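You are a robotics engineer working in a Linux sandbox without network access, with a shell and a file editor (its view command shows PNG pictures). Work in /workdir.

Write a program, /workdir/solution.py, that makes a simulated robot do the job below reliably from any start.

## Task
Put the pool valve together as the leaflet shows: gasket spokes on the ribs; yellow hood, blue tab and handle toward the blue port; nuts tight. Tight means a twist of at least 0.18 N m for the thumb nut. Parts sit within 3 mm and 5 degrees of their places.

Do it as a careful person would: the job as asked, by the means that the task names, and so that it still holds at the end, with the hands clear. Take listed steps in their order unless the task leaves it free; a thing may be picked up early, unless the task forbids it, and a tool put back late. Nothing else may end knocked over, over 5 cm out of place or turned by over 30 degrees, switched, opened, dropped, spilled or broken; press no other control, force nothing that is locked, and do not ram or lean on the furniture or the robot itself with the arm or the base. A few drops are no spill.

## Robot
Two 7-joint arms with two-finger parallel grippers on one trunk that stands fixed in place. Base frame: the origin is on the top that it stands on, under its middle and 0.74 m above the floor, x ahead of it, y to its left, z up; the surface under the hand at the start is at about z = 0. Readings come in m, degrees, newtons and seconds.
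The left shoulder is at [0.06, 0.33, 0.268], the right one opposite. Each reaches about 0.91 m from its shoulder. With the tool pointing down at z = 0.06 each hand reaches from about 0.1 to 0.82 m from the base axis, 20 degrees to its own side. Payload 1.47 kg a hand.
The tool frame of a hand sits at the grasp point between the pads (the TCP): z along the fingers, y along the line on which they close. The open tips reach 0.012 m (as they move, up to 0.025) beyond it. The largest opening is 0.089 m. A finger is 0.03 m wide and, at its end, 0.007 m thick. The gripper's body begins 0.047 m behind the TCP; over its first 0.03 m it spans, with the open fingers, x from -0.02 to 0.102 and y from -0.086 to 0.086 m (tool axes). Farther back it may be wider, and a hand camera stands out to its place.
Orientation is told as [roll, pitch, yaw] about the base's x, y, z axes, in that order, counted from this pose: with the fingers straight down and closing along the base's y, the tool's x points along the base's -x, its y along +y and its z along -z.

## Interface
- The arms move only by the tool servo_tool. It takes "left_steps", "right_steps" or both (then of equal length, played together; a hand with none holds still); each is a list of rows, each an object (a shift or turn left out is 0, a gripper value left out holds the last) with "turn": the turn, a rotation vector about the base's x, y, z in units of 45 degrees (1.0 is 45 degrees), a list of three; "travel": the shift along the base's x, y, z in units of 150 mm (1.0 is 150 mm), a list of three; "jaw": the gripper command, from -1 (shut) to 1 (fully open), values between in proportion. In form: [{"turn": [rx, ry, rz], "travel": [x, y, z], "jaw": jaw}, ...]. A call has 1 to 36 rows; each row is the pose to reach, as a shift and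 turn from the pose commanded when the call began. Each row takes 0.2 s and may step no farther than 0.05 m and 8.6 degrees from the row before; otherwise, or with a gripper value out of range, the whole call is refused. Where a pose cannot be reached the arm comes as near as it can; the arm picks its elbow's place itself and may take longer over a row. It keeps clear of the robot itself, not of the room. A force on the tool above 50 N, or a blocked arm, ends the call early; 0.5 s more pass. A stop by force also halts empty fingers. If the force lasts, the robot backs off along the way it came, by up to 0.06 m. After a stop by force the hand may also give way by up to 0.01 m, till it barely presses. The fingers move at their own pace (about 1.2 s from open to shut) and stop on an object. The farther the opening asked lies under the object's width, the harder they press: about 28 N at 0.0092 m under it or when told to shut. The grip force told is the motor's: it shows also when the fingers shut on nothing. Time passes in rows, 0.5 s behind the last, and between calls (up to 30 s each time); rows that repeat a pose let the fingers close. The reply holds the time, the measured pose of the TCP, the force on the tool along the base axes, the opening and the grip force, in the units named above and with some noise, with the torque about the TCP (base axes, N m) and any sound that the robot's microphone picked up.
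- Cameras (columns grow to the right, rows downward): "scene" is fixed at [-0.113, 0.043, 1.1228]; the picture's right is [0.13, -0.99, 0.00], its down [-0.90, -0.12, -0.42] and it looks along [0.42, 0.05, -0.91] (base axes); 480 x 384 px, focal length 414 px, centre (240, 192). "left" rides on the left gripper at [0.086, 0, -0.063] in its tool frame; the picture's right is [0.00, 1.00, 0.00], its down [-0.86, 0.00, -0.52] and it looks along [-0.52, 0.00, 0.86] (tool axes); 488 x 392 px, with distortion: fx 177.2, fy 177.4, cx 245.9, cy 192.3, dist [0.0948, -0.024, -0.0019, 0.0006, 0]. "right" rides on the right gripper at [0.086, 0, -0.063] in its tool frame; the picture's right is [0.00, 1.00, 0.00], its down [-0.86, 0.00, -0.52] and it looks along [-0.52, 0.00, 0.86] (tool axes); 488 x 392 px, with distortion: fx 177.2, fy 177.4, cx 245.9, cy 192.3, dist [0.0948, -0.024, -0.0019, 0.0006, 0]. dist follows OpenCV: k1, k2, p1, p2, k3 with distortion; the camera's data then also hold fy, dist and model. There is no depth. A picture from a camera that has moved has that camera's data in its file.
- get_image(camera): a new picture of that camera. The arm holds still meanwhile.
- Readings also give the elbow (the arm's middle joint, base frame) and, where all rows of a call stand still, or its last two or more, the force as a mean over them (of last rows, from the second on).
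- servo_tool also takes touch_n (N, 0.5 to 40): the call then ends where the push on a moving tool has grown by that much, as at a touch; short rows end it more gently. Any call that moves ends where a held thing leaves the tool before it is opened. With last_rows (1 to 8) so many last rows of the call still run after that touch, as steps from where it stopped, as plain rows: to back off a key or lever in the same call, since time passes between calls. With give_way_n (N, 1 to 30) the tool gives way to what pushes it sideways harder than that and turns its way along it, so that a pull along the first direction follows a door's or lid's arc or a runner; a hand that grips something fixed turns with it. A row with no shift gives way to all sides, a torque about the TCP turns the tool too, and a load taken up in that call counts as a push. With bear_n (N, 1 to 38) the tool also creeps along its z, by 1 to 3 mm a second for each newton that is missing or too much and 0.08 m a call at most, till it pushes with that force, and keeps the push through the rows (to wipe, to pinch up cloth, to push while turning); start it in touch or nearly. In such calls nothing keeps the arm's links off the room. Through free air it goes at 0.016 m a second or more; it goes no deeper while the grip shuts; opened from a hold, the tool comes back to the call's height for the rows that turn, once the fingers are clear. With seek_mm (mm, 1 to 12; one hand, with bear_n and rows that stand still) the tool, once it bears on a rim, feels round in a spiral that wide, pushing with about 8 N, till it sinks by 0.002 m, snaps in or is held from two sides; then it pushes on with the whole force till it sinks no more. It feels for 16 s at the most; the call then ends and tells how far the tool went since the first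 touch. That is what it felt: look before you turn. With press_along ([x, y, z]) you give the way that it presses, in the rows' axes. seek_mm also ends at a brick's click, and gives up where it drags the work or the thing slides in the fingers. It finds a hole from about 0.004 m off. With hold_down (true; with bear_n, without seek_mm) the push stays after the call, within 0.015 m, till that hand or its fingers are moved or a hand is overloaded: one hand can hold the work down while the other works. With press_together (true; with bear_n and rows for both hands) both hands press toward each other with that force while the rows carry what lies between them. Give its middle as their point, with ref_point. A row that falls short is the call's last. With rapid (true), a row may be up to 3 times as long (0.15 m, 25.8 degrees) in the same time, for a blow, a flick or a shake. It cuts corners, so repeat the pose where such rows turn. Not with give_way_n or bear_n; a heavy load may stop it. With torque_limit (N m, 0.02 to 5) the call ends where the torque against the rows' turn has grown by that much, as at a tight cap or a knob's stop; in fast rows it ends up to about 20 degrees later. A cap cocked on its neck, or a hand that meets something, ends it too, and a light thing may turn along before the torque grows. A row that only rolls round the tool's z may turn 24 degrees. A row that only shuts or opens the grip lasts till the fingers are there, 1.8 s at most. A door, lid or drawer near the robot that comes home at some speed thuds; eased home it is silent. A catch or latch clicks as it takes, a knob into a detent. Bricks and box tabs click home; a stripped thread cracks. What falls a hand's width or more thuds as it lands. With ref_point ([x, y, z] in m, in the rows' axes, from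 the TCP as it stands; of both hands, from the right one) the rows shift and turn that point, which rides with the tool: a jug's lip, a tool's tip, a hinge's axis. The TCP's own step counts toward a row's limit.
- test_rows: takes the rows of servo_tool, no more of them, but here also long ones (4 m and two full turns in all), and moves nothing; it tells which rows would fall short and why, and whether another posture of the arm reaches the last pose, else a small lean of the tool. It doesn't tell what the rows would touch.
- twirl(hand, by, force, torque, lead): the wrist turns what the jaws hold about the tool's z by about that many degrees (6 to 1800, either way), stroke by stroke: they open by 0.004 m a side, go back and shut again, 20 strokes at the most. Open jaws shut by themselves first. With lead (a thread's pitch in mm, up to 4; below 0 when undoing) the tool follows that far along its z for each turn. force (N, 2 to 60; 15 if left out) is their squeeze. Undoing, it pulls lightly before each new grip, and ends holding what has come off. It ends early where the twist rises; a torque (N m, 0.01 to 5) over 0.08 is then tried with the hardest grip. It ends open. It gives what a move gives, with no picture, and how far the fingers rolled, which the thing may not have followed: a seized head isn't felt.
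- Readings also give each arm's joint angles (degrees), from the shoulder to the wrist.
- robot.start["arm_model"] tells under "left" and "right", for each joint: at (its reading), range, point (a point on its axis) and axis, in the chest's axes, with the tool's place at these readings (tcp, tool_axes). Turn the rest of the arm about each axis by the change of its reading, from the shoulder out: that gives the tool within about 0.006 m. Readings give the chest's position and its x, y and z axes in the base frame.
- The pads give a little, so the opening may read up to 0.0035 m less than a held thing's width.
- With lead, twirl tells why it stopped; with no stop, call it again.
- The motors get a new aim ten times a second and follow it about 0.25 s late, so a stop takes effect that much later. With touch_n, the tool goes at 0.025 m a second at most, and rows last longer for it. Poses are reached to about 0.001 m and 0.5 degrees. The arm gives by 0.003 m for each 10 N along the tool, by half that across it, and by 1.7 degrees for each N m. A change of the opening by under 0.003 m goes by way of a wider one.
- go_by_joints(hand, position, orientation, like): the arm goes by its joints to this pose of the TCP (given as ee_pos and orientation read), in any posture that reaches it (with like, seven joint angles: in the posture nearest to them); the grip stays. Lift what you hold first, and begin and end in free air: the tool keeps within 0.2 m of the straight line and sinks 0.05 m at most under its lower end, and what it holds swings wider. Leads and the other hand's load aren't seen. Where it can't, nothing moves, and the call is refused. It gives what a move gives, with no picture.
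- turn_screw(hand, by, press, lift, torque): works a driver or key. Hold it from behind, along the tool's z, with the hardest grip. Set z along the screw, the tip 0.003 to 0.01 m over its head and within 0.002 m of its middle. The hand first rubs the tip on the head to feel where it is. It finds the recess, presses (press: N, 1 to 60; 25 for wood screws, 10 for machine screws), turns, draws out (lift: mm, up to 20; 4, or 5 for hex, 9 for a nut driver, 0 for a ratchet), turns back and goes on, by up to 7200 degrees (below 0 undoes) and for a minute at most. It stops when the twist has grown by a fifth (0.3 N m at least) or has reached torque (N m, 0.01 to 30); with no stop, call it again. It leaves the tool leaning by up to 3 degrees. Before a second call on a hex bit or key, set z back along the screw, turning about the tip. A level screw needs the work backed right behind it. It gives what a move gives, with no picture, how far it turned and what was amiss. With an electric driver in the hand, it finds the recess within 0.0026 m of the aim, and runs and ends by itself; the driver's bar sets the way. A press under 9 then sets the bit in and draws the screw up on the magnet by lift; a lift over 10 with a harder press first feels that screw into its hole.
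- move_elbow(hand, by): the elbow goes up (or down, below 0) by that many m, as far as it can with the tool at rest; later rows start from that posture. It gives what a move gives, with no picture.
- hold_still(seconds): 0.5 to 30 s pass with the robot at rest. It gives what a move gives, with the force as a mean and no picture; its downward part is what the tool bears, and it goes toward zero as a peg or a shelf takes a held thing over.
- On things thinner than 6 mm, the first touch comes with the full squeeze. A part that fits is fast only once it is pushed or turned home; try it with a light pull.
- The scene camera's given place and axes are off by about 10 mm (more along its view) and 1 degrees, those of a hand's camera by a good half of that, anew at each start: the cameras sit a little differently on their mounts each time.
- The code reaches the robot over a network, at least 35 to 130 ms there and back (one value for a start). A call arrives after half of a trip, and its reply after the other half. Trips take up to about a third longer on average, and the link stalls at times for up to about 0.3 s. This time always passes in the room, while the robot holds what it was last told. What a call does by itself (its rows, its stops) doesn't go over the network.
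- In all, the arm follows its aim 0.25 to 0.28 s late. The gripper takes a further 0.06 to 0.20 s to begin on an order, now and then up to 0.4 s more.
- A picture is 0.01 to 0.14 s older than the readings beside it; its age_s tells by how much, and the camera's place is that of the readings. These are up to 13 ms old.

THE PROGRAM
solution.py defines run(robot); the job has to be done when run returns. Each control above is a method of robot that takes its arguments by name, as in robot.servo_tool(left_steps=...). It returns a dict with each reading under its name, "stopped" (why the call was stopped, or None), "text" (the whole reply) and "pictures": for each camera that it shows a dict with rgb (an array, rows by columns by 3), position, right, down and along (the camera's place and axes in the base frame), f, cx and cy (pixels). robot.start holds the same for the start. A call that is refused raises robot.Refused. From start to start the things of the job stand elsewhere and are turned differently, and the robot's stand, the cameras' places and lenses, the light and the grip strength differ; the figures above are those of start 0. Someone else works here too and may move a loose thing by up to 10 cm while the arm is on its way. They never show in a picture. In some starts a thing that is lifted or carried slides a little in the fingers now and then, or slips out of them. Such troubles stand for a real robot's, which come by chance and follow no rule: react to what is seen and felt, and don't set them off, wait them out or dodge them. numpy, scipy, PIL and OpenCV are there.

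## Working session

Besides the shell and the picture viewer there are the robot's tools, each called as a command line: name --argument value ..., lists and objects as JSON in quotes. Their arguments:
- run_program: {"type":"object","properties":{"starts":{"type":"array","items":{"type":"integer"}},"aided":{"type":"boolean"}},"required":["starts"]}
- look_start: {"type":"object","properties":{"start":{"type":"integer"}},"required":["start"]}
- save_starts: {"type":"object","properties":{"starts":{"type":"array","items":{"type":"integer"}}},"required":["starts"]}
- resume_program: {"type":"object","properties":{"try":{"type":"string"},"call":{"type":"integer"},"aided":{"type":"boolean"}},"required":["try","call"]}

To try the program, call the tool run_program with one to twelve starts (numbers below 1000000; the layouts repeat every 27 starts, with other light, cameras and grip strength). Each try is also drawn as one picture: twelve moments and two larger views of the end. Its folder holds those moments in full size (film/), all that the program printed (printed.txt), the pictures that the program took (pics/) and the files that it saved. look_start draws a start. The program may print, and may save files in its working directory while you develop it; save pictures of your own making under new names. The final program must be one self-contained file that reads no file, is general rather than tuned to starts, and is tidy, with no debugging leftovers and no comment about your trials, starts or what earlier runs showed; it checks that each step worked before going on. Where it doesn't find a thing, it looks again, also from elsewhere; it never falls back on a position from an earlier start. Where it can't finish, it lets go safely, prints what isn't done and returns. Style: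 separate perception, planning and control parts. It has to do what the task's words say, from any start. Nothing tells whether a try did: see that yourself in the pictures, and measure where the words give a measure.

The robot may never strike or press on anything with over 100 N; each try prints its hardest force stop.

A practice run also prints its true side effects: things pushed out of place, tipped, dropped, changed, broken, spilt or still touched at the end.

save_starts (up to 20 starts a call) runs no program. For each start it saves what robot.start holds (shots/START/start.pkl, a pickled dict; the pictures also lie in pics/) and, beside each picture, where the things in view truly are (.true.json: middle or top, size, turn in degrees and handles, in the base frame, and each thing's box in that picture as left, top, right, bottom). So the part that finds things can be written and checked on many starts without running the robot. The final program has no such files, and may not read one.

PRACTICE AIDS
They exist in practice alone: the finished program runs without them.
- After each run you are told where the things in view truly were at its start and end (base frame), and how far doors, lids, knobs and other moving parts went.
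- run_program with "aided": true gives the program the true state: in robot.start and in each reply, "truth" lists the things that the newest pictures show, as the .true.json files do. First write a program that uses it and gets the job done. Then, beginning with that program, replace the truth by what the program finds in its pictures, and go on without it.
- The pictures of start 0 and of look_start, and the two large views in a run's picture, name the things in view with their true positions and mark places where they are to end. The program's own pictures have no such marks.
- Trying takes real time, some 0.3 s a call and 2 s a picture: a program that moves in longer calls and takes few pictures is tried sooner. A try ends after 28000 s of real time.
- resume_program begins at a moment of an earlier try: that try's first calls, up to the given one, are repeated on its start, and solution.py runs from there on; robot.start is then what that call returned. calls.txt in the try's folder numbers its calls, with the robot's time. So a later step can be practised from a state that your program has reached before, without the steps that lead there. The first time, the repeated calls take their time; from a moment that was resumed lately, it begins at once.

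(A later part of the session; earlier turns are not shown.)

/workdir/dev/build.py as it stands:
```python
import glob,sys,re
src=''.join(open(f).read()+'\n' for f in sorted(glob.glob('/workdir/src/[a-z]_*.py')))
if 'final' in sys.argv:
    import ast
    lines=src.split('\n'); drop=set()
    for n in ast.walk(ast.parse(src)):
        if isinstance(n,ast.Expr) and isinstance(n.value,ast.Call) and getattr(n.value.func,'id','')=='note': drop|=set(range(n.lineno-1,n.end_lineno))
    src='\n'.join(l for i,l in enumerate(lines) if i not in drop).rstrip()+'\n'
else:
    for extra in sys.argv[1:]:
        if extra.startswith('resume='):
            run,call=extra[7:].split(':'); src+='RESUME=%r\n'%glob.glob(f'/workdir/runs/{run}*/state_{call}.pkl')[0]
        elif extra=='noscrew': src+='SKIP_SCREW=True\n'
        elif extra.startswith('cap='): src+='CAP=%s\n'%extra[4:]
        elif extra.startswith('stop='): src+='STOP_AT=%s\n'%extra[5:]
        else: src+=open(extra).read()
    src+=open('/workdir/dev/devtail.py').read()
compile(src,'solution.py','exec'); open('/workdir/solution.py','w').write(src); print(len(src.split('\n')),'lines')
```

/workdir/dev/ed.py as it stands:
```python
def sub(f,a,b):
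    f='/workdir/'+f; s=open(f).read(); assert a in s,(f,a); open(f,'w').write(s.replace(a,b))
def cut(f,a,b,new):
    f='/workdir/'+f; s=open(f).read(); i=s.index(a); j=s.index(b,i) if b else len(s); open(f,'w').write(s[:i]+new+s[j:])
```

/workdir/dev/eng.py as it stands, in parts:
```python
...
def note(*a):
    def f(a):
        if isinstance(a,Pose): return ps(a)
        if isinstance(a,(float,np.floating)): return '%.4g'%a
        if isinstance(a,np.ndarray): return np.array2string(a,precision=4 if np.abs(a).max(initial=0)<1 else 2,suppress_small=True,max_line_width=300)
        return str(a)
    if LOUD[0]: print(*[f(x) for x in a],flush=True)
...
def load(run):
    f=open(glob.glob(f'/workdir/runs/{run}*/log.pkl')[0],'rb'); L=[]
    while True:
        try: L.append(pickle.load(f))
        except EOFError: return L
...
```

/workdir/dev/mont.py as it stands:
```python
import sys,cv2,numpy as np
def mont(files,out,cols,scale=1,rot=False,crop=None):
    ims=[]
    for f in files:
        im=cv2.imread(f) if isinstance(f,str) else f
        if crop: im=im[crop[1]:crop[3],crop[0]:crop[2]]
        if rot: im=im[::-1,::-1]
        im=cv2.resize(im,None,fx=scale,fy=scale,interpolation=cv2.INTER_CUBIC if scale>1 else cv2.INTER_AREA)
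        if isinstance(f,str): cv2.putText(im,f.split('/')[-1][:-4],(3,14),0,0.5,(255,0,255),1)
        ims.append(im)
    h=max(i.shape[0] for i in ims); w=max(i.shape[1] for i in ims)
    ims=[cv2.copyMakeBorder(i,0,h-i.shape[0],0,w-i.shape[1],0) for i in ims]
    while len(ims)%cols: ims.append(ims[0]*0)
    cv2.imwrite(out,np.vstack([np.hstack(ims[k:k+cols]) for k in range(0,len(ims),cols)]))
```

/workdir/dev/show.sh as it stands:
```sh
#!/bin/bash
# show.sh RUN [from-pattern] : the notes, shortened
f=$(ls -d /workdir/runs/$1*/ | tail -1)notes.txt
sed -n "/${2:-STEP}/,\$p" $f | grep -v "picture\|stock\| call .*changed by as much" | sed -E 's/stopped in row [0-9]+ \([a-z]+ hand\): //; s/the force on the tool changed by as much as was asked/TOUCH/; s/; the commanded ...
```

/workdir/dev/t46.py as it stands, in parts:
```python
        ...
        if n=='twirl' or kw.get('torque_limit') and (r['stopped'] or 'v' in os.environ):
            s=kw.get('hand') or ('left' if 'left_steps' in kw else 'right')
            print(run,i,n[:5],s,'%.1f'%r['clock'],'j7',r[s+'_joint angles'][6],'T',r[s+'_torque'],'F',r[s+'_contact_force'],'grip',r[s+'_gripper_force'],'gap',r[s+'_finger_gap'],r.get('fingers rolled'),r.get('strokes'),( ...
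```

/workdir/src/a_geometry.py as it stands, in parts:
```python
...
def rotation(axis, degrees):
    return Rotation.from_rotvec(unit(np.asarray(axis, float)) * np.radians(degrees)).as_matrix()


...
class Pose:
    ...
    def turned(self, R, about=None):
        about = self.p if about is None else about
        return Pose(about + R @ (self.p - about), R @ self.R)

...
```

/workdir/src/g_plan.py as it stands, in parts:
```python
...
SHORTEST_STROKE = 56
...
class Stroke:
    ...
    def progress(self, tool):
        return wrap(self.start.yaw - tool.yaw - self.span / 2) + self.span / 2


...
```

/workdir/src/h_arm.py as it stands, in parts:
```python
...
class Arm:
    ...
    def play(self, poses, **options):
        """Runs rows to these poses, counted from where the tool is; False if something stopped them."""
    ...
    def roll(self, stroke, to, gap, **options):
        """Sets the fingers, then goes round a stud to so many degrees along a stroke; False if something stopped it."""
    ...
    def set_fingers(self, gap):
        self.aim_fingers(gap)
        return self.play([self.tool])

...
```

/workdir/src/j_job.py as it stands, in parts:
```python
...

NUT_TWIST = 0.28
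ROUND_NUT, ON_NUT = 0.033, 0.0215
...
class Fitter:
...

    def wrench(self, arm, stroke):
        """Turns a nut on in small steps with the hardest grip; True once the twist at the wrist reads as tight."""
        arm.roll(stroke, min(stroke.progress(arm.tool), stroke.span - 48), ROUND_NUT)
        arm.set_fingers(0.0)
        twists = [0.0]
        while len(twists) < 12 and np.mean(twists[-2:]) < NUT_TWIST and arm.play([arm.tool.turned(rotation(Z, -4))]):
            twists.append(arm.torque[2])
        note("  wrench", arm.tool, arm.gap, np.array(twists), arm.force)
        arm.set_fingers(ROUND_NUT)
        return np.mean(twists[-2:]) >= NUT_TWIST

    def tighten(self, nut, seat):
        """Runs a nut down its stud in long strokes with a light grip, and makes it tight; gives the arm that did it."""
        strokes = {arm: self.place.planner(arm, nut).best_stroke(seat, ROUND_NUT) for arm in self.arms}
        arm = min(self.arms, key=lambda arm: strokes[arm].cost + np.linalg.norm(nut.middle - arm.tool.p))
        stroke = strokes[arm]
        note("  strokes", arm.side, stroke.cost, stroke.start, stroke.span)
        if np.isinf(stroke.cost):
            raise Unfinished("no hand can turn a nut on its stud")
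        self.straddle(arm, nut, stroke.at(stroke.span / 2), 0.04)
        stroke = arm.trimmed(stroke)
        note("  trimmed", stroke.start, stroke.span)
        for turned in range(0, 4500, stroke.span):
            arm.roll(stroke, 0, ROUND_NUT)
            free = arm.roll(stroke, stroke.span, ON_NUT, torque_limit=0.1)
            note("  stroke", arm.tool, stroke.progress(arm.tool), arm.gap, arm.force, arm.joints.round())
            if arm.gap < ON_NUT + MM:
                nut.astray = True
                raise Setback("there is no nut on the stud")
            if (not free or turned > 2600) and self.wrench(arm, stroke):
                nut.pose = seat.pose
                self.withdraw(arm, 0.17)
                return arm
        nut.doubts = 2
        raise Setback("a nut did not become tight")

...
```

```bash
cd /workdir; W=210 dev/show.sh 025_start32 "STEP" "travel\|settled\|before\|loose\|regard"
```

```text
 402.8 STEP 6 nut after call 216 
 402.8 choose nut (59.0 -131.7 -0.5 y-0.0 t0.4) to_seat 3.945 left (65.9 -128.0 33.2 y30.2 t152.2) 
 418.8 track nut 0.7648 (59.6 -130.9 0.2 y10.8 t0.2) 2 | err [-0.4 0.1 -0.3] true y-70 t0
 425.4 at grip [0.1158 0.1913 0.5692] 
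 426.8 clasp nut 0.0257 0.0252 [0.2 0.07 -0.17] 
 432.9 final nut (186.4 253.6 135.7 y-45.2 t0.4) | err [0.5 -0.4 -0.8] true y-115 t0
 434.5 insert [-0.56 0.44 14.57] [0.1087 0.4404 -0.119 ] [-0.5 -1. -0.6] 
 434.5 insert [-0.56 0.44 14.57] [0.1087 0.4404 -0.119 ] [-0.5 -1. -0.6] 
 434.5 insert [-0.56 0.44 14.57] [0.1087 0.4404 -0.119 ] [-0.5 -1. -0.6] 
 439.6 insert [-0.3193 0.1622 -0.6452] [-0.0024 0.3664 -0.0722] [0.1 -1.3 1.3] TOUCH 
 441.7 strokes left 12.02 (187.1 253.2 124.0 y36.0 t170.0) 136 
 447.3 trimmed (187.1 253.2 124.2 y36.0 t170.0) 136 
 454.7 stroke (187.2 253.4 124.3 y-100.0 t169.5) 136 0.024 [0.7 5.1 1.6] [46. -68. -2. 179. -10. 76. -52.] 
 464.3 stroke (187.1 252.9 124.4 y-100.4 t169.7) 136.4 0.0239 [4.1 4.3 -0.1] [46. -69. -1. 179. -10. 76. -52.] 
 473.5 stroke (187.0 253.4 123.7 y-100.1 t169.8) 136.1 0.0239 [0.9 1.1 0.8] [45. -69. -1. 180. -10. 76. -52.] 
 482.3 stroke (186.9 252.7 123.9 y-100.2 t169.9) 136.2 0.0239 [1.1 0.3 -0.4] [45. -69. -1. 179. -10. 75. -52.] 
 491.4 stroke (187.1 252.9 124.2 y-100.3 t170.2) 136.3 0.0237 [-2.5 -3.5 -0.3] [45. -69. -1. 179. -10. 76. -53.] 
 500.8 stroke (187.0 252.8 123.6 y-100.0 t170.0) 136 0.0242 [2. -1. 1.] [45. -69. -1. 180. -9. 75. -53.] 
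 510.0 stroke (187.0 252.5 124.6 y-100.3 t170.1) 136.3 0.0238 [0.4 -4. 1. ] [45. -69. -1. 179. -9. 76. -53.] 
 519.5 stroke (187.1 253.1 124.3 y-100.1 t170.3) 136.1 0.024 [-2.6 -3.7 0. ] [44. -70. -1. 180. -9. 76. -53.] 
 528.5 stroke (187.2 252.6 124.1 y-100.0 t170.2) 136 0.024 [-2.3 -3.5 0.2] [44. -68. -1. 179. -9. 75. -53.] 
 538.0 stroke (187.1 252.7 123.9 y-100.4 t170.4) 136.4 0.0239 [-2.1 -3.1 0.7] [44. -69. -1. 180. -9. 75. -54.] 
 547.4 stroke (187.1 253.1 124.2 y-100.2 t170.3) 136.2 0.0237 [1.8 -4.2 1. ] [44. -70. -1. 180. -9. 76. -53.] 
 557.0 stroke (186.8 252.2 124.1 y-100.2 t170.2) 136.2 0.0238 [-0.5 -0.3 0.1] [44. -69. -1. 180. -9. 75. -53.] 
 565.7 stroke (187.1 252.6 124.3 y-100.3 t170.3) 136.3 0.0241 [-3. -3.3 -0.2] [44. -69. -1. 179. -9. 75. -53.] 
 574.9 stroke (187.0 252.7 123.6 y-100.1 t170.3) 136.1 0.0241 [-0.2 -0.2 1.2] [44. -69. -1. 180. -9. 75. -53.] 
 584.0 stroke (187.0 252.7 124.2 y-100.4 t170.3) 136.4 0.0239 [-1.5 -3.2 -0.3] [44. -69. -1. 180. -9. 76. -53.] 
 593.2 call 273 servo_tool the torque grew by the amount asked [] 
 593.2 stroke (187.1 253.1 124.1 y-98.8 t170.2) 134.8 0.0239 [-1.2 1.6 0.7] [44. -69. -1. 179. -9. 75. -52.] 
 601.3 wrench (186.9 253.2 124.6 y-75.2 t170.2) 0.0244 [0. 0.1 0.15 0.17 0.23 0.26 0.39] [-0.7 0.7 0.2] 
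 606.7 INSPECT nut 0.9205 (187.5 251.3 94.5 y-90.1 t0.4) [2.2 0.22] 1 | err [0.6 -1.7 2. ] true y-141 t0
 606.7 STEP 7 nut after call 286 
 606.7 choose nut (72.4 -229.0 -0.7 y0.0 t0.9) to_seat 4.115 right (74.2 -221.5 32.9 y80.4 t152.3) | err [-1.5 -0.1 -1.2] true y-8 t0
 622.2 track nut 0.8155 (73.5 -228.3 0.3 y4.4 t0.3) 2 | err [-0.5 0.7 -0.2] true y-8 t0
 629.6 at grip [0.2916 0.5249 -0.4527] 
 631.0 clasp nut 0.0259 0.0252 [-0.19 -0.13 -0.09] 
 637.9 final nut (291.8 254.5 135.8 y-104.9 t0.2) | err [0.9 0.4 -0.7] true y-113 t0
 640.2 insert [0.64 0.03 13.92] [-0.1542 -0.2861 -0.3125] [0.8 -1.3 0.2] 
 640.2 insert [0.64 0.03 13.92] [-0.1542 -0.2861 -0.3125] [0.8 -1.3 0.2] 
 640.2 insert [0.64 0.03 13.92] [-0.1542 -0.2861 -0.3125] [0.8 -1.3 0.2] 
 645.7 insert [0.3434 0.0278 -0.6758] [-0.1542 -0.2861 -0.3125] [-0.2 0. 1.1] TOUCH 
 647.8 strokes right 4.404 (293.2 253.1 123.0 y-140.0 t180.0) 304 
 654.9 trimmed (293.2 253.1 123.4 y-140.0 t180.0) 304 
 661.1 stroke (293.1 253.2 121.6 y-84.2 t179.8) 304.2 0.024 [0.5 0.7 -1.6] [85. 39. -23. 83. 16. 61. 144.] 
 669.2 stroke (293.1 253.4 123.8 y-84.8 t179.9) 304.8 0.0255 [1.1 4. 0.2] [84. 38. -21. 83. 15. 61. 144.] 
 677.7 stroke (292.9 253.0 122.6 y-84.2 t179.9) 304.2 0.026 [0.5 1.3 -2. ] [85. 38. -22. 83. 16. 62. 143.] 
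 686.0 stroke (293.1 253.9 124.5 y-84.4 t179.8) 304.4 0.024 [-1.1 -0.6 0.9] [86. 38. -23. 83. 16. 62. 143.] 
 693.9 stroke (293.1 252.6 122.7 y-84.1 t179.9) 304.1 0.0254 [1.3 -1. 0.5] [84. 38. -22. 83. 15. 61. 144.] 
 702.8 stroke (293.0 253.6 120.6 y-84.3 t179.9) 304.3 0.026 [2.4 2.8 0.8] [85. 39. -22. 83. 16. 61. 144.] 
 711.2 stroke (293.2 252.1 123.2 y-84.5 t179.9) 304.5 0.024 [1.5 -1.5 0.6] [84. 38. -21. 84. 14. 61. 144.] 
 717.7 call 331 servo_tool the torque grew by the amount asked [] 
 717.7 stroke (292.8 253.2 124.8 y156.8 t180.0) 63.2 0.0253 [0.5 0.9 0.8] [51. 38. 23. 83. -16. 62. -79.] 
 730.6 wrench (293.0 252.8 124.5 y112.8 t179.9) 0.0244 [0. 0.2 0.29 0.25 0.24 0.21 0.17 0.08 0.11 -0.02 -0.05 -0.11] [-0.5 -0.1 -0.4] 
 736.3 call 347 servo_tool the torque grew by the amount asked [] 
 736.3 stroke (294.0 253.1 123.8 y-168.0 t179.7) 28 0.0252 [-0.4 -0.1 0. ] [47. 40. 30. 82. -21. 63. -112.] 
 749.1 wrench (293.4 252.7 124.9 y148.7 t179.6) 0.0244 [0. 0.31 0.11 0.21 0.14 0.09 0.05 -0.03 -0.06 -0.14 0.22 0.37] [1.4 1.5 -0.9] 
 754.8 INSPECT nut 0.9063 (291.9 253.7 94.7 y-90.1 t0.4) [2.27 0.26] 1 | err [-1.1 0.7 2.2] true y-142 t0
 754.8 STEP 8 nut after call 365 
 754.8 choose nut (224.7 -335.8 1.4 y-0.0 t0.7) to_seat 2.992 right (230.8 -335.8 34.0 y0.0 t165.7) | err [1.6 2.2 0.9] true y129 t0
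 766.9 track nut 0.8124 (222.9 -337.8 0.3 y-0.1 t0.2) 2 | err [-0.1 0.1 -0.2] true y129 t0
 773.7 at grip [0.14 -0.84 1.59] 
 775.0 clasp nut 0.0256 0.0252 [-0.09 0.01 0.17] 
 780.9 final nut (189.0 147.0 137.5 y15.0 t0.6) | err [0.1 0.1 0. ] true y144 t1
 783.2 insert [0.25 0.02 12.87] [-0.3424 -0.1881 0.0677] [0.6 0.6 -0.5] 
 783.2 insert [0.25 0.02 12.87] [-0.3424 -0.1881 0.0677] [0.6 0.6 -0.5] 
 783.2 insert [0.25 0.02 12.87] [-0.3424 -0.1881 0.0677] [0.6 0.6 -0.5] 
 788.6 insert [0.0357 -0.1226 -0.6273] [-0.2489 -0.1628 0.0429] [-0.3 -0.1 -0.7] TOUCH 
 790.8 strokes left 4.569 (187.0 147.1 123.0 y100.0 t180.0) 312 
 802.3 trimmed (187.0 147.1 123.4 y100.0 t180.0) 312 
 808.7 stroke (186.8 147.0 123.3 y147.5 t179.6) 312.5 0.026 [-4.6 1.5 1.9] [73. -48. -21. 172. -18. 56. -143.] 
 817.2 stroke (187.8 146.3 123.3 y147.8 t179.9) 312.2 0.024 [-0.7 -2.2 -0.1] [73. -49. -21. 172. -19. 56. -142.] 
 825.0 stroke (186.8 147.2 123.2 y147.5 t179.6) 312.5 0.0241 [-4.4 -1.7 1.5] [73. -49. -22. 172. -19. 57. -143.] 
 833.5 stroke (187.1 147.1 122.6 y147.3 t179.8) 312.7 0.024 [-4. -5. 0.1] [74. -49. -22. 172. -20. 56. -143.] 
 841.7 stroke (187.2 146.9 123.4 y147.6 t179.8) 312.4 0.0239 [0.3 -0.5 -0.5] [74. -49. -22. 172. -20. 57. -142.] 
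 849.4 stroke (186.7 147.1 122.8 y147.1 t179.7) 312.9 0.024 [-3.2 1.9 1.8] [74. -48. -22. 172. -20. 57. -142.] 
 857.5 call 407 servo_tool the torque grew by the amount asked [] 
 857.5 stroke (186.9 146.7 123.5 y154.4 t179.8) 305.6 0.0241 [0.1 0. 0.2] [73. -48. -21. 172. -19. 56. -136.] 
 865.8 wrench (186.8 146.9 123.6 y176.7 t179.8) 0.0243 [0. 0.23 0.3 0.13 0.41 0.25] [1.1 -0.8 -3.8] 
 871.7 INSPECT nut 1.057 (185.1 146.3 95.0 y-90.0 t1.4) [2.69 0.82] 1 | err [-1.8 -0.5 2.5] true y112 t0
 871.7 STEP 9 handle after call 419 
 879.2 squared (239.8 200.0 154.6 y-90.1 t179.7) 0.008 [-0.73 0.34 0.09] [0. 0.03 0. ] 
 881.8 choose handle (424.9 102.0 11.9 y140.9 t89.6) to_other_hand 4.563 right (406.9 131.9 29.3 y-39.1 t179.4) | err [-0.5 0.2 -0.7] true y141 t90
 895.4 track handle 0.9102 (424.5 101.3 12.9 y140.9 t91.2) 2 | err [-0.9 -0.5 -0.4] true y141 t90
 904.3 at grip [-0.042 0.3835 0.4621] 
 906.4 clasp handle 0.0233 0.0228 [0.1 -0.23 -0.1 ] 
 913.3 final handle (458.9 -120.1 130.0 y-155.5 t45.4) | err [-0.1 0.1 -0.5] true y-155 t45
 919.8 final handle (458.7 -120.3 130.1 y-155.2 t44.9) | err [-0.2 -0.2 -0.1] true y-155 t45
 928.4 at grip [0.0356 0.2269 -0.5358] 
 929.7 clasp handle 0.0251 0.0252 [-0.21 -0.1 0.1 ] 
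 938.9 final handle (237.6 201.1 182.3 y-90.4 t0.4) | err [0.3 -0.2 -0.8] true y-90 t0
 942.7 insert [0.32 -0.34 29.78] [0.3036 0.0229 0.1633] [0. -0.4 -1.3] 
 942.7 insert [0.32 -0.34 29.78] [0.3036 0.0229 0.1633] [0. -0.4 -1.3] 
 942.7 insert [0.32 -0.34 29.78] [0.3036 0.0229 0.1633] [0. -0.4 -1.3] 
 944.8 insert [1.52 -0.19 22.89] [0.2036 0.0223 0.1633] [-0.5 -0.3 0.3] TOUCH 
 945.8 final handle (241.5 200.1 150.0 y-89.7 t0.3) | err [-0.3 -0.2 -1.1] true y-90 t0
 945.8 insert [1.42 -0. 23.04] [0.2531 0.1543 0.2929] [-0.29 0.16 0.12] 
 945.8 insert [1.42 -0. 23.04] [0.2531 0.1543 0.2929] [-0.29 0.16 0.12] 
 945.8 insert [1.42 -0. 23.04] [0.2531 0.1543 0.2929] [-0.29 0.16 0.12] 
 947.6 insert [1.42 -0.1 23.04] [0.2531 0.1543 0.2929] [0.2 0.3 1.3] TOUCH 
 954.4 call 471 servo_tool it sank and bears again, or is held from two sides [] 
 954.4 insert [-0.8379 -0.1015 -0.9601] [0.2535 0.0541 0.1936] [0.14 0.55 5.02] it sank and bears again, or is held from two sides 
 954.4 insert [-0.8379 -0.1015 -0.9601] [0.2535 0.0541 0.1936] [0.14 0.55 5.02] it sank and bears again, or is held from two sides 
 959.2 INSPECT handle 1.083 (239.1 201.3 128.1 y-89.8 t1.0) [1.86 1. ] 1 | err [-0.7 2.1 0.4] true y-90 t0
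 959.2 STEP 10 pin after call 476 
 959.2 choose pin (445.2 -110.4 18.0 y77.8 t91.0) to_seat 7.789 left (422.3 -105.5 40.7 y-12.2 t163.0) | err [0.8 0.9 -0.1] true y-104 t90
 968.5 track pin 0.7963 (445.0 -110.8 18.2 y76.3 t91.2) 2 | err [0.6 0.3 0. ] true y-104 t90
 974.8 at grip [-0.812 0.1094 -0.1505] 
 976.2 clasp pin 0.0156 0.016 [0.09 -0.34 -0.02] 
 981.8 final pin (189.7 201.8 162.9 y90.4 t88.5) | err [0.5 -0.2 0.2] true y-90 t88
 986.6 insert [-37.38 -0.05 0.55] [0.3489 0.1445 -0.038 ] [-0.5 0.1 0.6] 
 986.6 insert [-37.38 -0.05 0.55] [0.3489 0.1445 -0.038 ] [-0.5 0.1 0.6] 
 986.6 insert [-37.38 -0.05 0.55] [0.3489 0.1445 -0.038 ] [-0.5 0.1 0.6] 
 991.8 insert [0.6723 0.0932 0.0062] [0.3576 0.2444 0.0617] [-2.1 0.7 -0.1] 
 999.4 pushed [-0.1091 0.2584 -0.4554] [-1.6 -0.7 0.4] 0 TOUCH 
1004.1 INSPECT pin 0.892 (226.9 200.5 135.0 y89.3 t91.2) [2.87 0.76] 1 | err [-0.3 -0.5 -3.1] true y-89 t87
1006.2 END real 1223 cpu 15.71 
```

View /workdir/runs/025_start32/film.png

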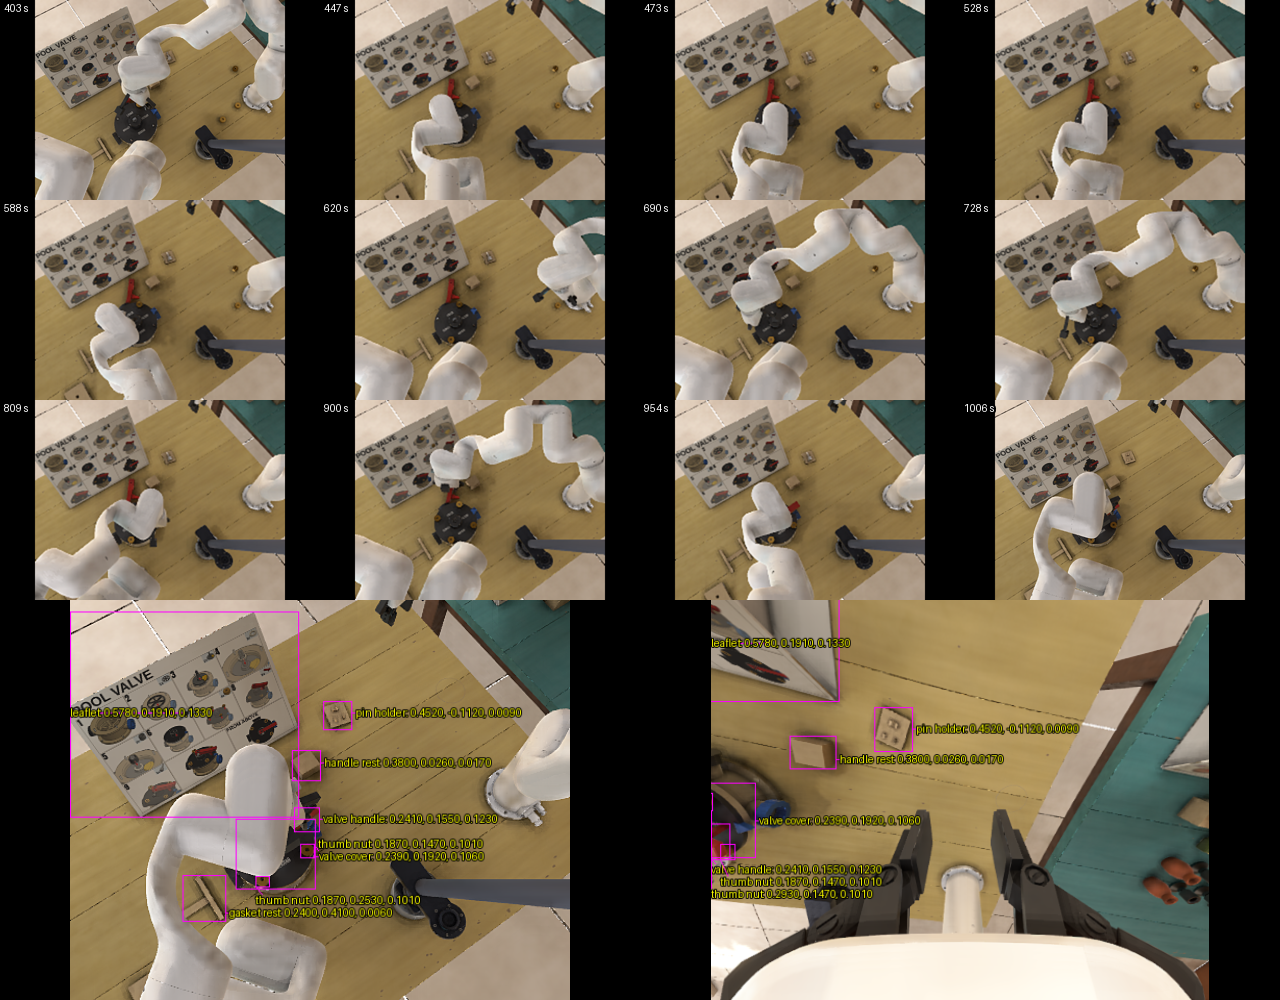

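```bash
cd /workdir; cat > /tmp/e3.py <<'E'
import sys; sys.path.append('/workdir/dev')
from ed import *
cut('src/j_job.py','    def wrench(','    def tighten(','''    def wrench(self, arm, stroke, twist):
        """Turns a nut on slowly with the hardest grip; True if the twist at the wrist rose that high."""
        arm.roll(stroke, min(stroke.progress(arm.tool), stroke.span - SHORTEST_STROKE), ROUND_NUT)
        arm.set_fingers(0.0)
        note("  gripped", arm.tool, arm.gap, arm.torque, arm.force)
        turns = [arm.tool.turned(rotation(Z, -turn)) for turn in np.linspace(0, SHORTEST_STROKE, 20)]
        arm.play(turns, torque_limit=float(max(twist - arm.torque[2], 0.1)))
        note("  wrench", twist, arm.tool, arm.gap, arm.torque, arm.force, arm.stopped)
        return "torque" in (arm.stopped or "")

''')
sub('src/j_job.py','NUT_TWIST = 0.28','NUT_TWISTS = (0.31, 0.23)')
sub('src/j_job.py','''and self.wrench(arm, stroke):
                nut.pose = seat.pose
''','''and any(self.wrench(arm, stroke, twist) for twist in NUT_TWISTS):
                nut.pose = seat.pose
                arm.set_fingers(0.04)
''')
E
python3 /tmp/e3.py; python3 dev/build.py cap=500
```

```text
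2240 lines
```

run_program --starts '[58,65,46,34]' --aided true

```text
start 58: the program ran to its end; ended at 1031 s after 533 calls; force stops 1, the hardest at 52 N; side effects: none; picture: runs/026_start58/film.png
truly, at the start (base frame, m): spoked gasket middle [0.524, 0.625, 0.004], turned -18.0 degrees; valve rotor middle [0.392, 0.405, 0.053], turned 172.0 degrees; thrust washer middle [0.399, 0.53, 0.003], turned -70.0 degrees; valve spring middle [0.091, 0.43, 0.012], turned -18.0 degrees; valve cover middle [0.185, -0.007, 0.021], turned -63.0 degrees; valve handle middle [0.472, 0.216, 0.013], turned 108.0 degrees; handle pin middle [0.37, -0.038, 0.018], turned -120.0 degrees; thumb nut middle [0.29, -0.267, 0.009], turned -41.0 degrees; thumb nut middle [0.144, -0.192, 0.009], turned 107.0 degrees; thumb nut middle [0.32, -0.188, 0.009], turned 40.0 degrees; thumb nut middle [0.248, -0.168, 0.009], turned 127.0 degrees; handle rest middle [0.43, 0.076, 0.017], turned -90.0 degrees; pin holder middle [0.37, -0.038, 0.009], turned -120.0 degrees; leaflet middle [0.606, 0.254, 0.133], turned -84.0 degrees; gasket rest middle [0.29, 0.46, 0.006], turned -90.0 degrees; rotor rest middle [0.29, 0.61, 0.011], turned -90.0 degrees
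truly, at the end (base frame, m): valve cover middle [0.289, 0.241, 0.106], turned -90.0 degrees; valve handle middle [0.289, 0.203, 0.123], turned -90.0 degrees; handle pin middle [0.512, -0.061, 0.008], turned -30.0 degrees; thumb nut middle [0.343, 0.303, 0.101], turned 24.0 degrees; thumb nut middle [0.237, 0.303, 0.101], turned -36.0 degrees; thumb nut middle [0.343, 0.197, 0.101], turned 151.0 degrees; rotor rest middle [0.29, 0.61, 0.011], turned -90.0 degrees; pin holder middle [0.37, -0.038, 0.009], turned -120.0 degrees; gasket rest middle [0.29, 0.46, 0.006], turned -90.0 degrees; handle rest middle [0.43, 0.076, 0.017], turned -90.0 degrees; leaflet middle [0.622, 0.26, 0.133], turned -81.0 degrees
Setback: the left arm did not get to its pose.
Setback: the left arm did not get to its pose.
Setback: the left arm did not get to its pose.
Setback: the left arm did not get to its pose.
Setback: the left arm did not get to its pose.
Setback: the left arm did not get to its pose.
Setback: the left arm did not get to its pose.
Setback: the left arm did not get to its pose.
Setback: the left arm did not get to its pose.
Setback: the left arm has no clear way.
Setback: the right arm did not get to its pose.
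Setback: the handle does not sit right.
Setback: the right arm did not get to its pose.
Setback: the right arm did not get to its pose.
Setback: the right arm did not get to its pose.
Setback: the right arm did not get to its pose.
Setback: the right arm did not get to its pose.
Setback: the right arm did not get to its pose.
Setback: the right arm did not get to its pose.
Setback: the right arm did not get to its pose.
Setback: the right arm did not get to its pose.
Setback: the right arm did not get to its pose.
Setback: the right arm did not get to its pose.
Setback: the right arm did not get to its pose.
Setback: the right arm did not get to its pose.
Setback: the right arm did not get to its pose.
Setback: the right arm did not get to its pose.
Stopped: too many setbacks with the pin. Not fitted: pin.
END clock 1031 real 1520

start 65: the program ran to its end; ended at 866 s after 454 calls; force stops 0; side effects: none; picture: runs/026_start65/film.png
truly, at the start (base frame, m): spoked gasket middle [0.395, -0.007, 0.01], turned -5.0 degrees; valve rotor middle [0.231, 0.211, 0.052], turned -49.0 degrees; thrust washer middle [0.427, -0.164, 0.003], turned 11.0 degrees; valve spring middle [0.182, -0.068, 0.012], turned 92.0 degrees; valve cover middle [0.074, -0.488, 0.021], turned 176.0 degrees; valve handle middle [0.45, -0.256, 0.022], turned -148.0 degrees; handle pin middle [0.392, -0.525, 0.018], turned -81.0 degrees; thumb nut middle [0.19, -0.362, 0.009], turned -84.0 degrees; thumb nut middle [0.107, -0.627, 0.009], turned 57.0 degrees; thumb nut middle [0.485, -0.39, 0.009], turned 161.0 degrees; thumb nut middle [0.299, -0.453, 0.009], turned 40.0 degrees; gasket rest middle [0.29, -0.04, 0.006], turned -90.0 degrees; leaflet middle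 [0.631, -0.246, 0.133], turned -93.0 degrees
truly, at the end (base frame, m): valve rotor middle [0.291, -0.25, 0.097], turned -91.0 degrees; valve cover middle [0.29, -0.258, 0.106], turned -90.0 degrees; valve handle middle [0.291, -0.296, 0.123], turned -91.0 degrees; handle pin middle [0.286, -0.25, 0.138], turned -93.0 degrees; thumb nut middle [0.237, -0.197, 0.101], turned -13.0 degrees; thumb nut middle [0.237, -0.303, 0.101], turned 111.0 degrees; thumb nut middle [0.343, -0.197, 0.101], turned 107.0 degrees; thumb nut middle [0.343, -0.303, 0.101], turned 42.0 degrees; gasket rest middle [0.29, -0.04, 0.006], turned -90.0 degrees; handle rest middle [0.43, -0.424, 0.017], turned -90.0 degrees; leaflet middle [0.631, -0.246, 0.133], turned -93.0 degrees; pin holder middle [0.394, -0.525, 0.009], turned -82.0 degrees; rotor rest middle [0.165, 0.137, 0.011], turned -114.0 degrees
Setback: the fingers missed the nut.
The valve is assembled.
END clock 866 real 1305

start 46: the program ran to its end; ended at 1242 s after 683 calls; force stops 0; side effects: none; picture: runs/026_start46/film.png
truly, at the start (base frame, m): spoked gasket middle [0.431, 0.304, 0.004], turned 66.0 degrees; valve rotor middle [0.238, 0.606, 0.052], turned 91.0 degrees; thrust washer middle [0.466, 0.057, 0.003], turned -141.0 degrees; valve spring middle [0.557, 0.411, 0.012], turned 41.0 degrees; valve cover middle [0.215, -0.082, 0.021], turned 92.0 degrees; valve handle middle [0.521, -0.13, 0.013], turned -45.0 degrees; handle pin middle [0.372, -0.204, 0.018], turned -101.0 degrees; thumb nut middle [0.157, 0.072, 0.009], turned 172.0 degrees; thumb nut middle [0.281, -0.217, 0.009], turned -39.0 degrees; thumb nut middle [0.286, -0.271, 0.009], turned 103.0 degrees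; thumb nut middle [0.434, -0.292, 0.009], turned -9.0 degrees; pin holder middle [0.372, -0.204, 0.009], turned -101.0 degrees; handle rest middle [0.43, -0.024, 0.017], turned -90.0 degrees; leaflet middle [0.631, 0.143, 0.133], turned -88.0 degrees; gasket rest middle [0.29, 0.36, 0.006], turned -90.0 degrees
truly, at the end (base frame, m): valve rotor middle [0.29, 0.15, 0.097], turned -90.0 degrees; valve cover middle [0.29, 0.141, 0.106], turned -91.0 degrees; valve handle middle [0.521, -0.13, 0.013], turned -45.0 degrees; handle pin middle [0.372, -0.204, 0.018], turned -101.0 degrees; thumb nut middle [0.176, 0.077, 0.012], turned 106.0 degrees; thumb nut middle [0.343, 0.097, 0.101], turned -45.0 degrees; thumb nut middle [0.237, 0.203, 0.101], turned 112.0 degrees; thumb nut middle [0.343, 0.203, 0.101], turned -150.0 degrees; handle rest middle [0.43, -0.024, 0.017], turned -90.0 degrees; gasket rest middle [0.29, 0.36, 0.006], turned -90.0 degrees; pin holder middle [0.372, -0.204, 0.009], turned -101.0 degrees; leaflet middle [0.631, 0.143, 0.133], turned -88.0 degrees; rotor rest middle [0.26, 0.499, 0.011], turned -77.0 degrees
Setback: the nut slipped out of the fingers.
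Setback: the nut slipped out of the fingers.
Setback: the right arm did not get to its pose.
Setback: the right arm did not get to its pose.
Setback: there is no way to take the nut as it seems to lie.
Setback: there is no way to take the nut as it seems to lie.
Setback: there is no way to take the nut as it seems to lie.

                                                         ^^^^^^^^^^^^^^^^^^^^^^^^^^^^^^^^^^
SystemError: step too long

END clock 1242 real 1596

start 34: the program ran to its end; ended at 913 s after 476 calls; force stops 0; side effects: none; picture: runs/026_start34/film.png
truly, at the start (base frame, m): spoked gasket middle [0.433, 0.044, 0.011], turned -76.0 degrees; valve rotor middle [0.514, 0.31, 0.052], turned -52.0 degrees; thrust washer middle [0.099, 0.073, 0.003], turned 120.0 degrees; valve spring middle [0.463, -0.069, 0.012], turned -39.0 degrees; valve cover middle [0.275, -0.343, 0.021], turned 92.0 degrees; valve handle middle [0.193, 0.011, 0.013], turned -98.0 degrees; handle pin middle [0.466, -0.513, 0.018], turned -111.0 degrees; thumb nut middle [0.36, -0.478, 0.009], turned 23.0 degrees; thumb nut middle [0.172, -0.514, 0.009], turned 123.0 degrees; thumb nut middle [0.415, -0.61, 0.009], turned 57.0 degrees; thumb nut middle [0.576, -0.355, 0.009], turned -152.0 degrees; leaflet middle [0.686, -0.101, 0.133], turned -90.0 degrees; gasket rest middle [0.34, 0.11, 0.006], turned -90.0 degrees; handle rest middle [0.48, -0.274, 0.017], turned -90.0 degrees; rotor rest middle [0.34, 0.26, 0.011], turned -90.0 degrees
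truly, at the end (base frame, m): valve rotor middle [0.341, -0.1, 0.097], turned -90.0 degrees; valve cover middle [0.34, -0.108, 0.106], turned -90.0 degrees; valve handle middle [0.342, -0.146, 0.123], turned -90.0 degrees; handle pin middle [0.336, -0.1, 0.138], turned -91.0 degrees; thumb nut middle [0.287, -0.047, 0.101], turned 80.0 degrees; thumb nut middle [0.393, -0.047, 0.101], turned -156.0 degrees; thumb nut middle [0.287, -0.153, 0.101], turned 109.0 degrees; thumb nut middle [0.393, -0.153, 0.101], turned -149.0 degrees; rotor rest middle [0.34, 0.26, 0.011], turned -90.0 degrees; gasket rest middle [0.34, 0.11, 0.006], turned -90.0 degrees; handle rest middle [0.48, -0.274, 0.017], turned -90.0 degrees; leaflet middle [0.686, -0.101, 0.133], turned -90.0 degrees
Setback: the left arm did not get to its pose.
Setback: the left arm did not get to its pose.
Setback: the left arm did not get to its pose.
Setback: the left arm did not get to its pose.
Setback: the left arm did not get to its pose.
The valve is assembled.
END clock 913 real 1378
```

```bash
cd /workdir; cat > dev/t52.py <<'E'
from eng import *
L=load(sys.argv[1]); t0,t1=(float(a) for a in sys.argv[2:4]) if len(sys.argv)>2 else (0,1e9)
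for n,(nm,kw,r) in enumerate(L):
    if isinstance(r,str): print(n,nm,r[:300]); continue
    if not t0<=r.get('clock',t0)<=t1: continue
    s=[l for l in r.get('text','').split('\n') if 'reach' in l and 'every' not in l or 'blocked' in l or 'passed' in l]
    if s:
        side='left' if 'left_steps' in kw else 'right'
        print(n,r.get('clock'),nm,len(kw.get(side+'_steps',[])),s[0].replace('hand out of reach, approached as far as the arm can','').replace(' (1 is at the shoulder)','')[:170],np.round(r.get(side+'_joint angles',0)))
E
cd dev; for r in 026_start58 026_start46 026_start34 026_start65; do echo $r; OPENBLAS_NUM_THREADS=1 python3 t52.py $r; done
```

```text
026_start58
243 436.5 servo_tool 19 left : row 4 (row 4: the arm would meet the other arm; short by 0.034 m and 0.0 degrees) [56. 30. 10. 77. -5. 81.  6.]
244 437.5 servo_tool 21 left : row 1 (row 1: the arm would meet the other arm; short by 0.023 m and 0.0 degrees) [56. 30. 10. 77. -5. 81.  6.]
245 438.4 servo_tool 14 left : row 1 (row 1: the arm would meet the other arm; short by 0.016 m and 0.0 degrees) [56. 30. 10. 77. -5. 81.  6.]
246 439.3 servo_tool 26 left : row 1 (row 1: the arm would meet the other arm; short by 0.023 m and 0.0 degrees) [56. 30. 10. 77. -5. 81.  6.]
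247 440.2 servo_tool 16 left : row 1 (row 1: the arm would meet the other arm; short by 0.023 m and 0.0 degrees) [56. 30. 10. 77. -5. 81.  6.]
248 441.2 servo_tool 14 left : row 1 (row 1: the arm would meet the other arm; short by 0.017 m and 1.0 degrees) [56. 30. 10. 77. -5. 81.  6.]
249 442.1 servo_tool 21 left : row 1 (row 1: the arm would meet the other arm; short by 0.023 m and 0.0 degrees) [56. 30. 10. 77. -5. 81.  6.]
250 443.1 servo_tool 16 left : row 1 (row 1: the arm would meet the other arm; short by 0.023 m and 0.0 degrees) [56. 30. 10. 77. -5. 81.  6.]
348 683.9 servo_tool 21 left : row 17 (row 17: the arm would meet the other arm; short by 0.021 m and 5.0 degrees) [ 36.  27.  20. 100. -11.  55. -22.]
349 684.9 servo_tool 5 left : row 1 (row 1: the arm would meet the other arm; short by 0.019 m and 2.0 degrees) [ 36.  27.  20. 100. -11.  55. -22.]
352 691.0 servo_tool 21 stopped in row 6 (right hand): the force on the tool passed its limit at 52 N (the readings are from after the stop) (hand on the other arm); the commanded pose is now th [ 34.  16.  22.  84. -10.  82. -26.]
512 1005.7 servo_tool 12 right : row 11 (row 11: the arm would meet the other arm; short by 0.012 m and 1.0 degrees) [ 36.   8.  39. 123. -42.  23. 114.]
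513 1006.6 servo_tool 1 right : row 1 (row 1: the arm would meet the other arm; short by 0.031 m and 1.0 degrees) [ 37.   9.  39. 123. -42.  23. 115.]
514 1007.5 servo_tool 1 right : row 1 (row 1: the arm would meet the other arm; short by 0.03 m and 1.0 degrees) [ 37.   9.  39. 123. -42.  23. 115.]
515 1008.3 servo_tool 1 right : row 1 (row 1: the arm would meet the other arm; short by 0.031 m and 1.0 degrees) [ 37.   9.  39. 123. -42.  23. 115.]
516 1009.2 servo_tool 1 right : row 1 (row 1: the arm would meet the other arm; short by 0.031 m and 1.0 degrees) [ 37.   9.  39. 123. -42.  23. 115.]
517 1010.1 servo_tool 1 right : row 1 (row 1: the arm would meet the other arm; short by 0.031 m and 1.0 degrees) [ 37.   9.  39. 123. -42.  23. 115.]
518 1011.0 servo_tool 1 right : row 1 (row 1: the arm would meet the other arm; short by 0.03 m and 1.0 degrees) [ 37.   9.  39. 123. -42.  23. 115.]
519 1011.8 servo_tool 1 right : row 1 (row 1: the arm would meet the other arm; short by 0.03 m and 1.0 degrees) [ 37.   9.  39. 123. -42.  23. 115.]
520 1012.7 servo_tool 1 right : row 1 (row 1: the arm would meet the other arm; short by 0.031 m and 1.0 degrees) [ 37.   9.  39. 123. -42.  23. 115.]
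521 1013.6 servo_tool 1 right : row 1 (row 1: the arm would meet the other arm; short by 0.03 m and 1.0 degrees) [ 37.   9.  39. 123. -42.  23. 115.]
522 1014.5 servo_tool 1 right : row 1 (row 1: the arm would meet the other arm; short by 0.031 m and 1.0 degrees) [ 37.   9.  39. 123. -42.  23. 115.]
523 1015.3 servo_tool 1 right : row 1 (row 1: the arm would meet the other arm; short by 0.03 m and 1.0 degrees) [ 37.   9.  39. 123. -42.  23. 115.]
524 1016.2 servo_tool 1 right : row 1 (row 1: the arm would meet the other arm; short by 0.029 m and 1.0 degrees) [ 37.   9.  39. 123. -42.  23. 115.]
525 1017.1 servo_tool 1 right : row 1 (row 1: the arm would meet the other arm; short by 0.031 m and 1.0 degrees) [ 37.   9.  39. 123. -42.  23. 115.]
526 1018.0 servo_tool 1 right : row 1 (row 1: the arm would meet the other arm; short by 0.031 m and 1.0 degrees) [ 37.   9.  39. 123. -42.  23. 115.]
026_start46
343 643.6 servo_tool 19 right : row 19 (row 19: joint 1 at its end; short by 0.01 m and 4.0 degrees) [175. -81. -91.  85. -38.  74. 101.]
344 644.8 servo_tool 4 right : row 3 (row 3: joint 1 at its end; short by 0.008 m and 0.0 degrees) [175. -74. -94.  84. -30.  73. 100.]
345 645.6 servo_tool 22 right : row 1 (row 1: joint 1 at its end; short by 0.013 m and 0.0 degrees) [176. -73. -93.  84. -30.  74. 100.]
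026_start34
166 283.8 servo_tool 24 left : row 2 (row 2: the arm is stretched; short by 0.03 m and 0.0 degrees) [ 73.  69.  -2.  25.   2.  86. -26.]
167 284.8 servo_tool 23 left : row 1 (row 1: the arm is stretched; short by 0.011 m and 0.0 degrees) [ 73.  68.  -2.  26.   2.  87. -26.]
168 285.8 servo_tool 22 left : row 1 (row 1: the arm is stretched; short by 0.013 m and 0.0 degrees) [ 73.  67.  -2.  24.   2.  89. -26.]
169 286.7 servo_tool 23 left : row 1 (row 1: the arm is stretched; short by 0.012 m and 0.0 degrees) [ 73.  67.  -2.  23.   1.  90. -26.]
170 287.5 servo_tool 22 left : row 1 (row 1: the arm is stretched; short by 0.018 m and 0.0 degrees) [ 73.  66.  -2.  23.   1.  90. -26.]
026_start65
```

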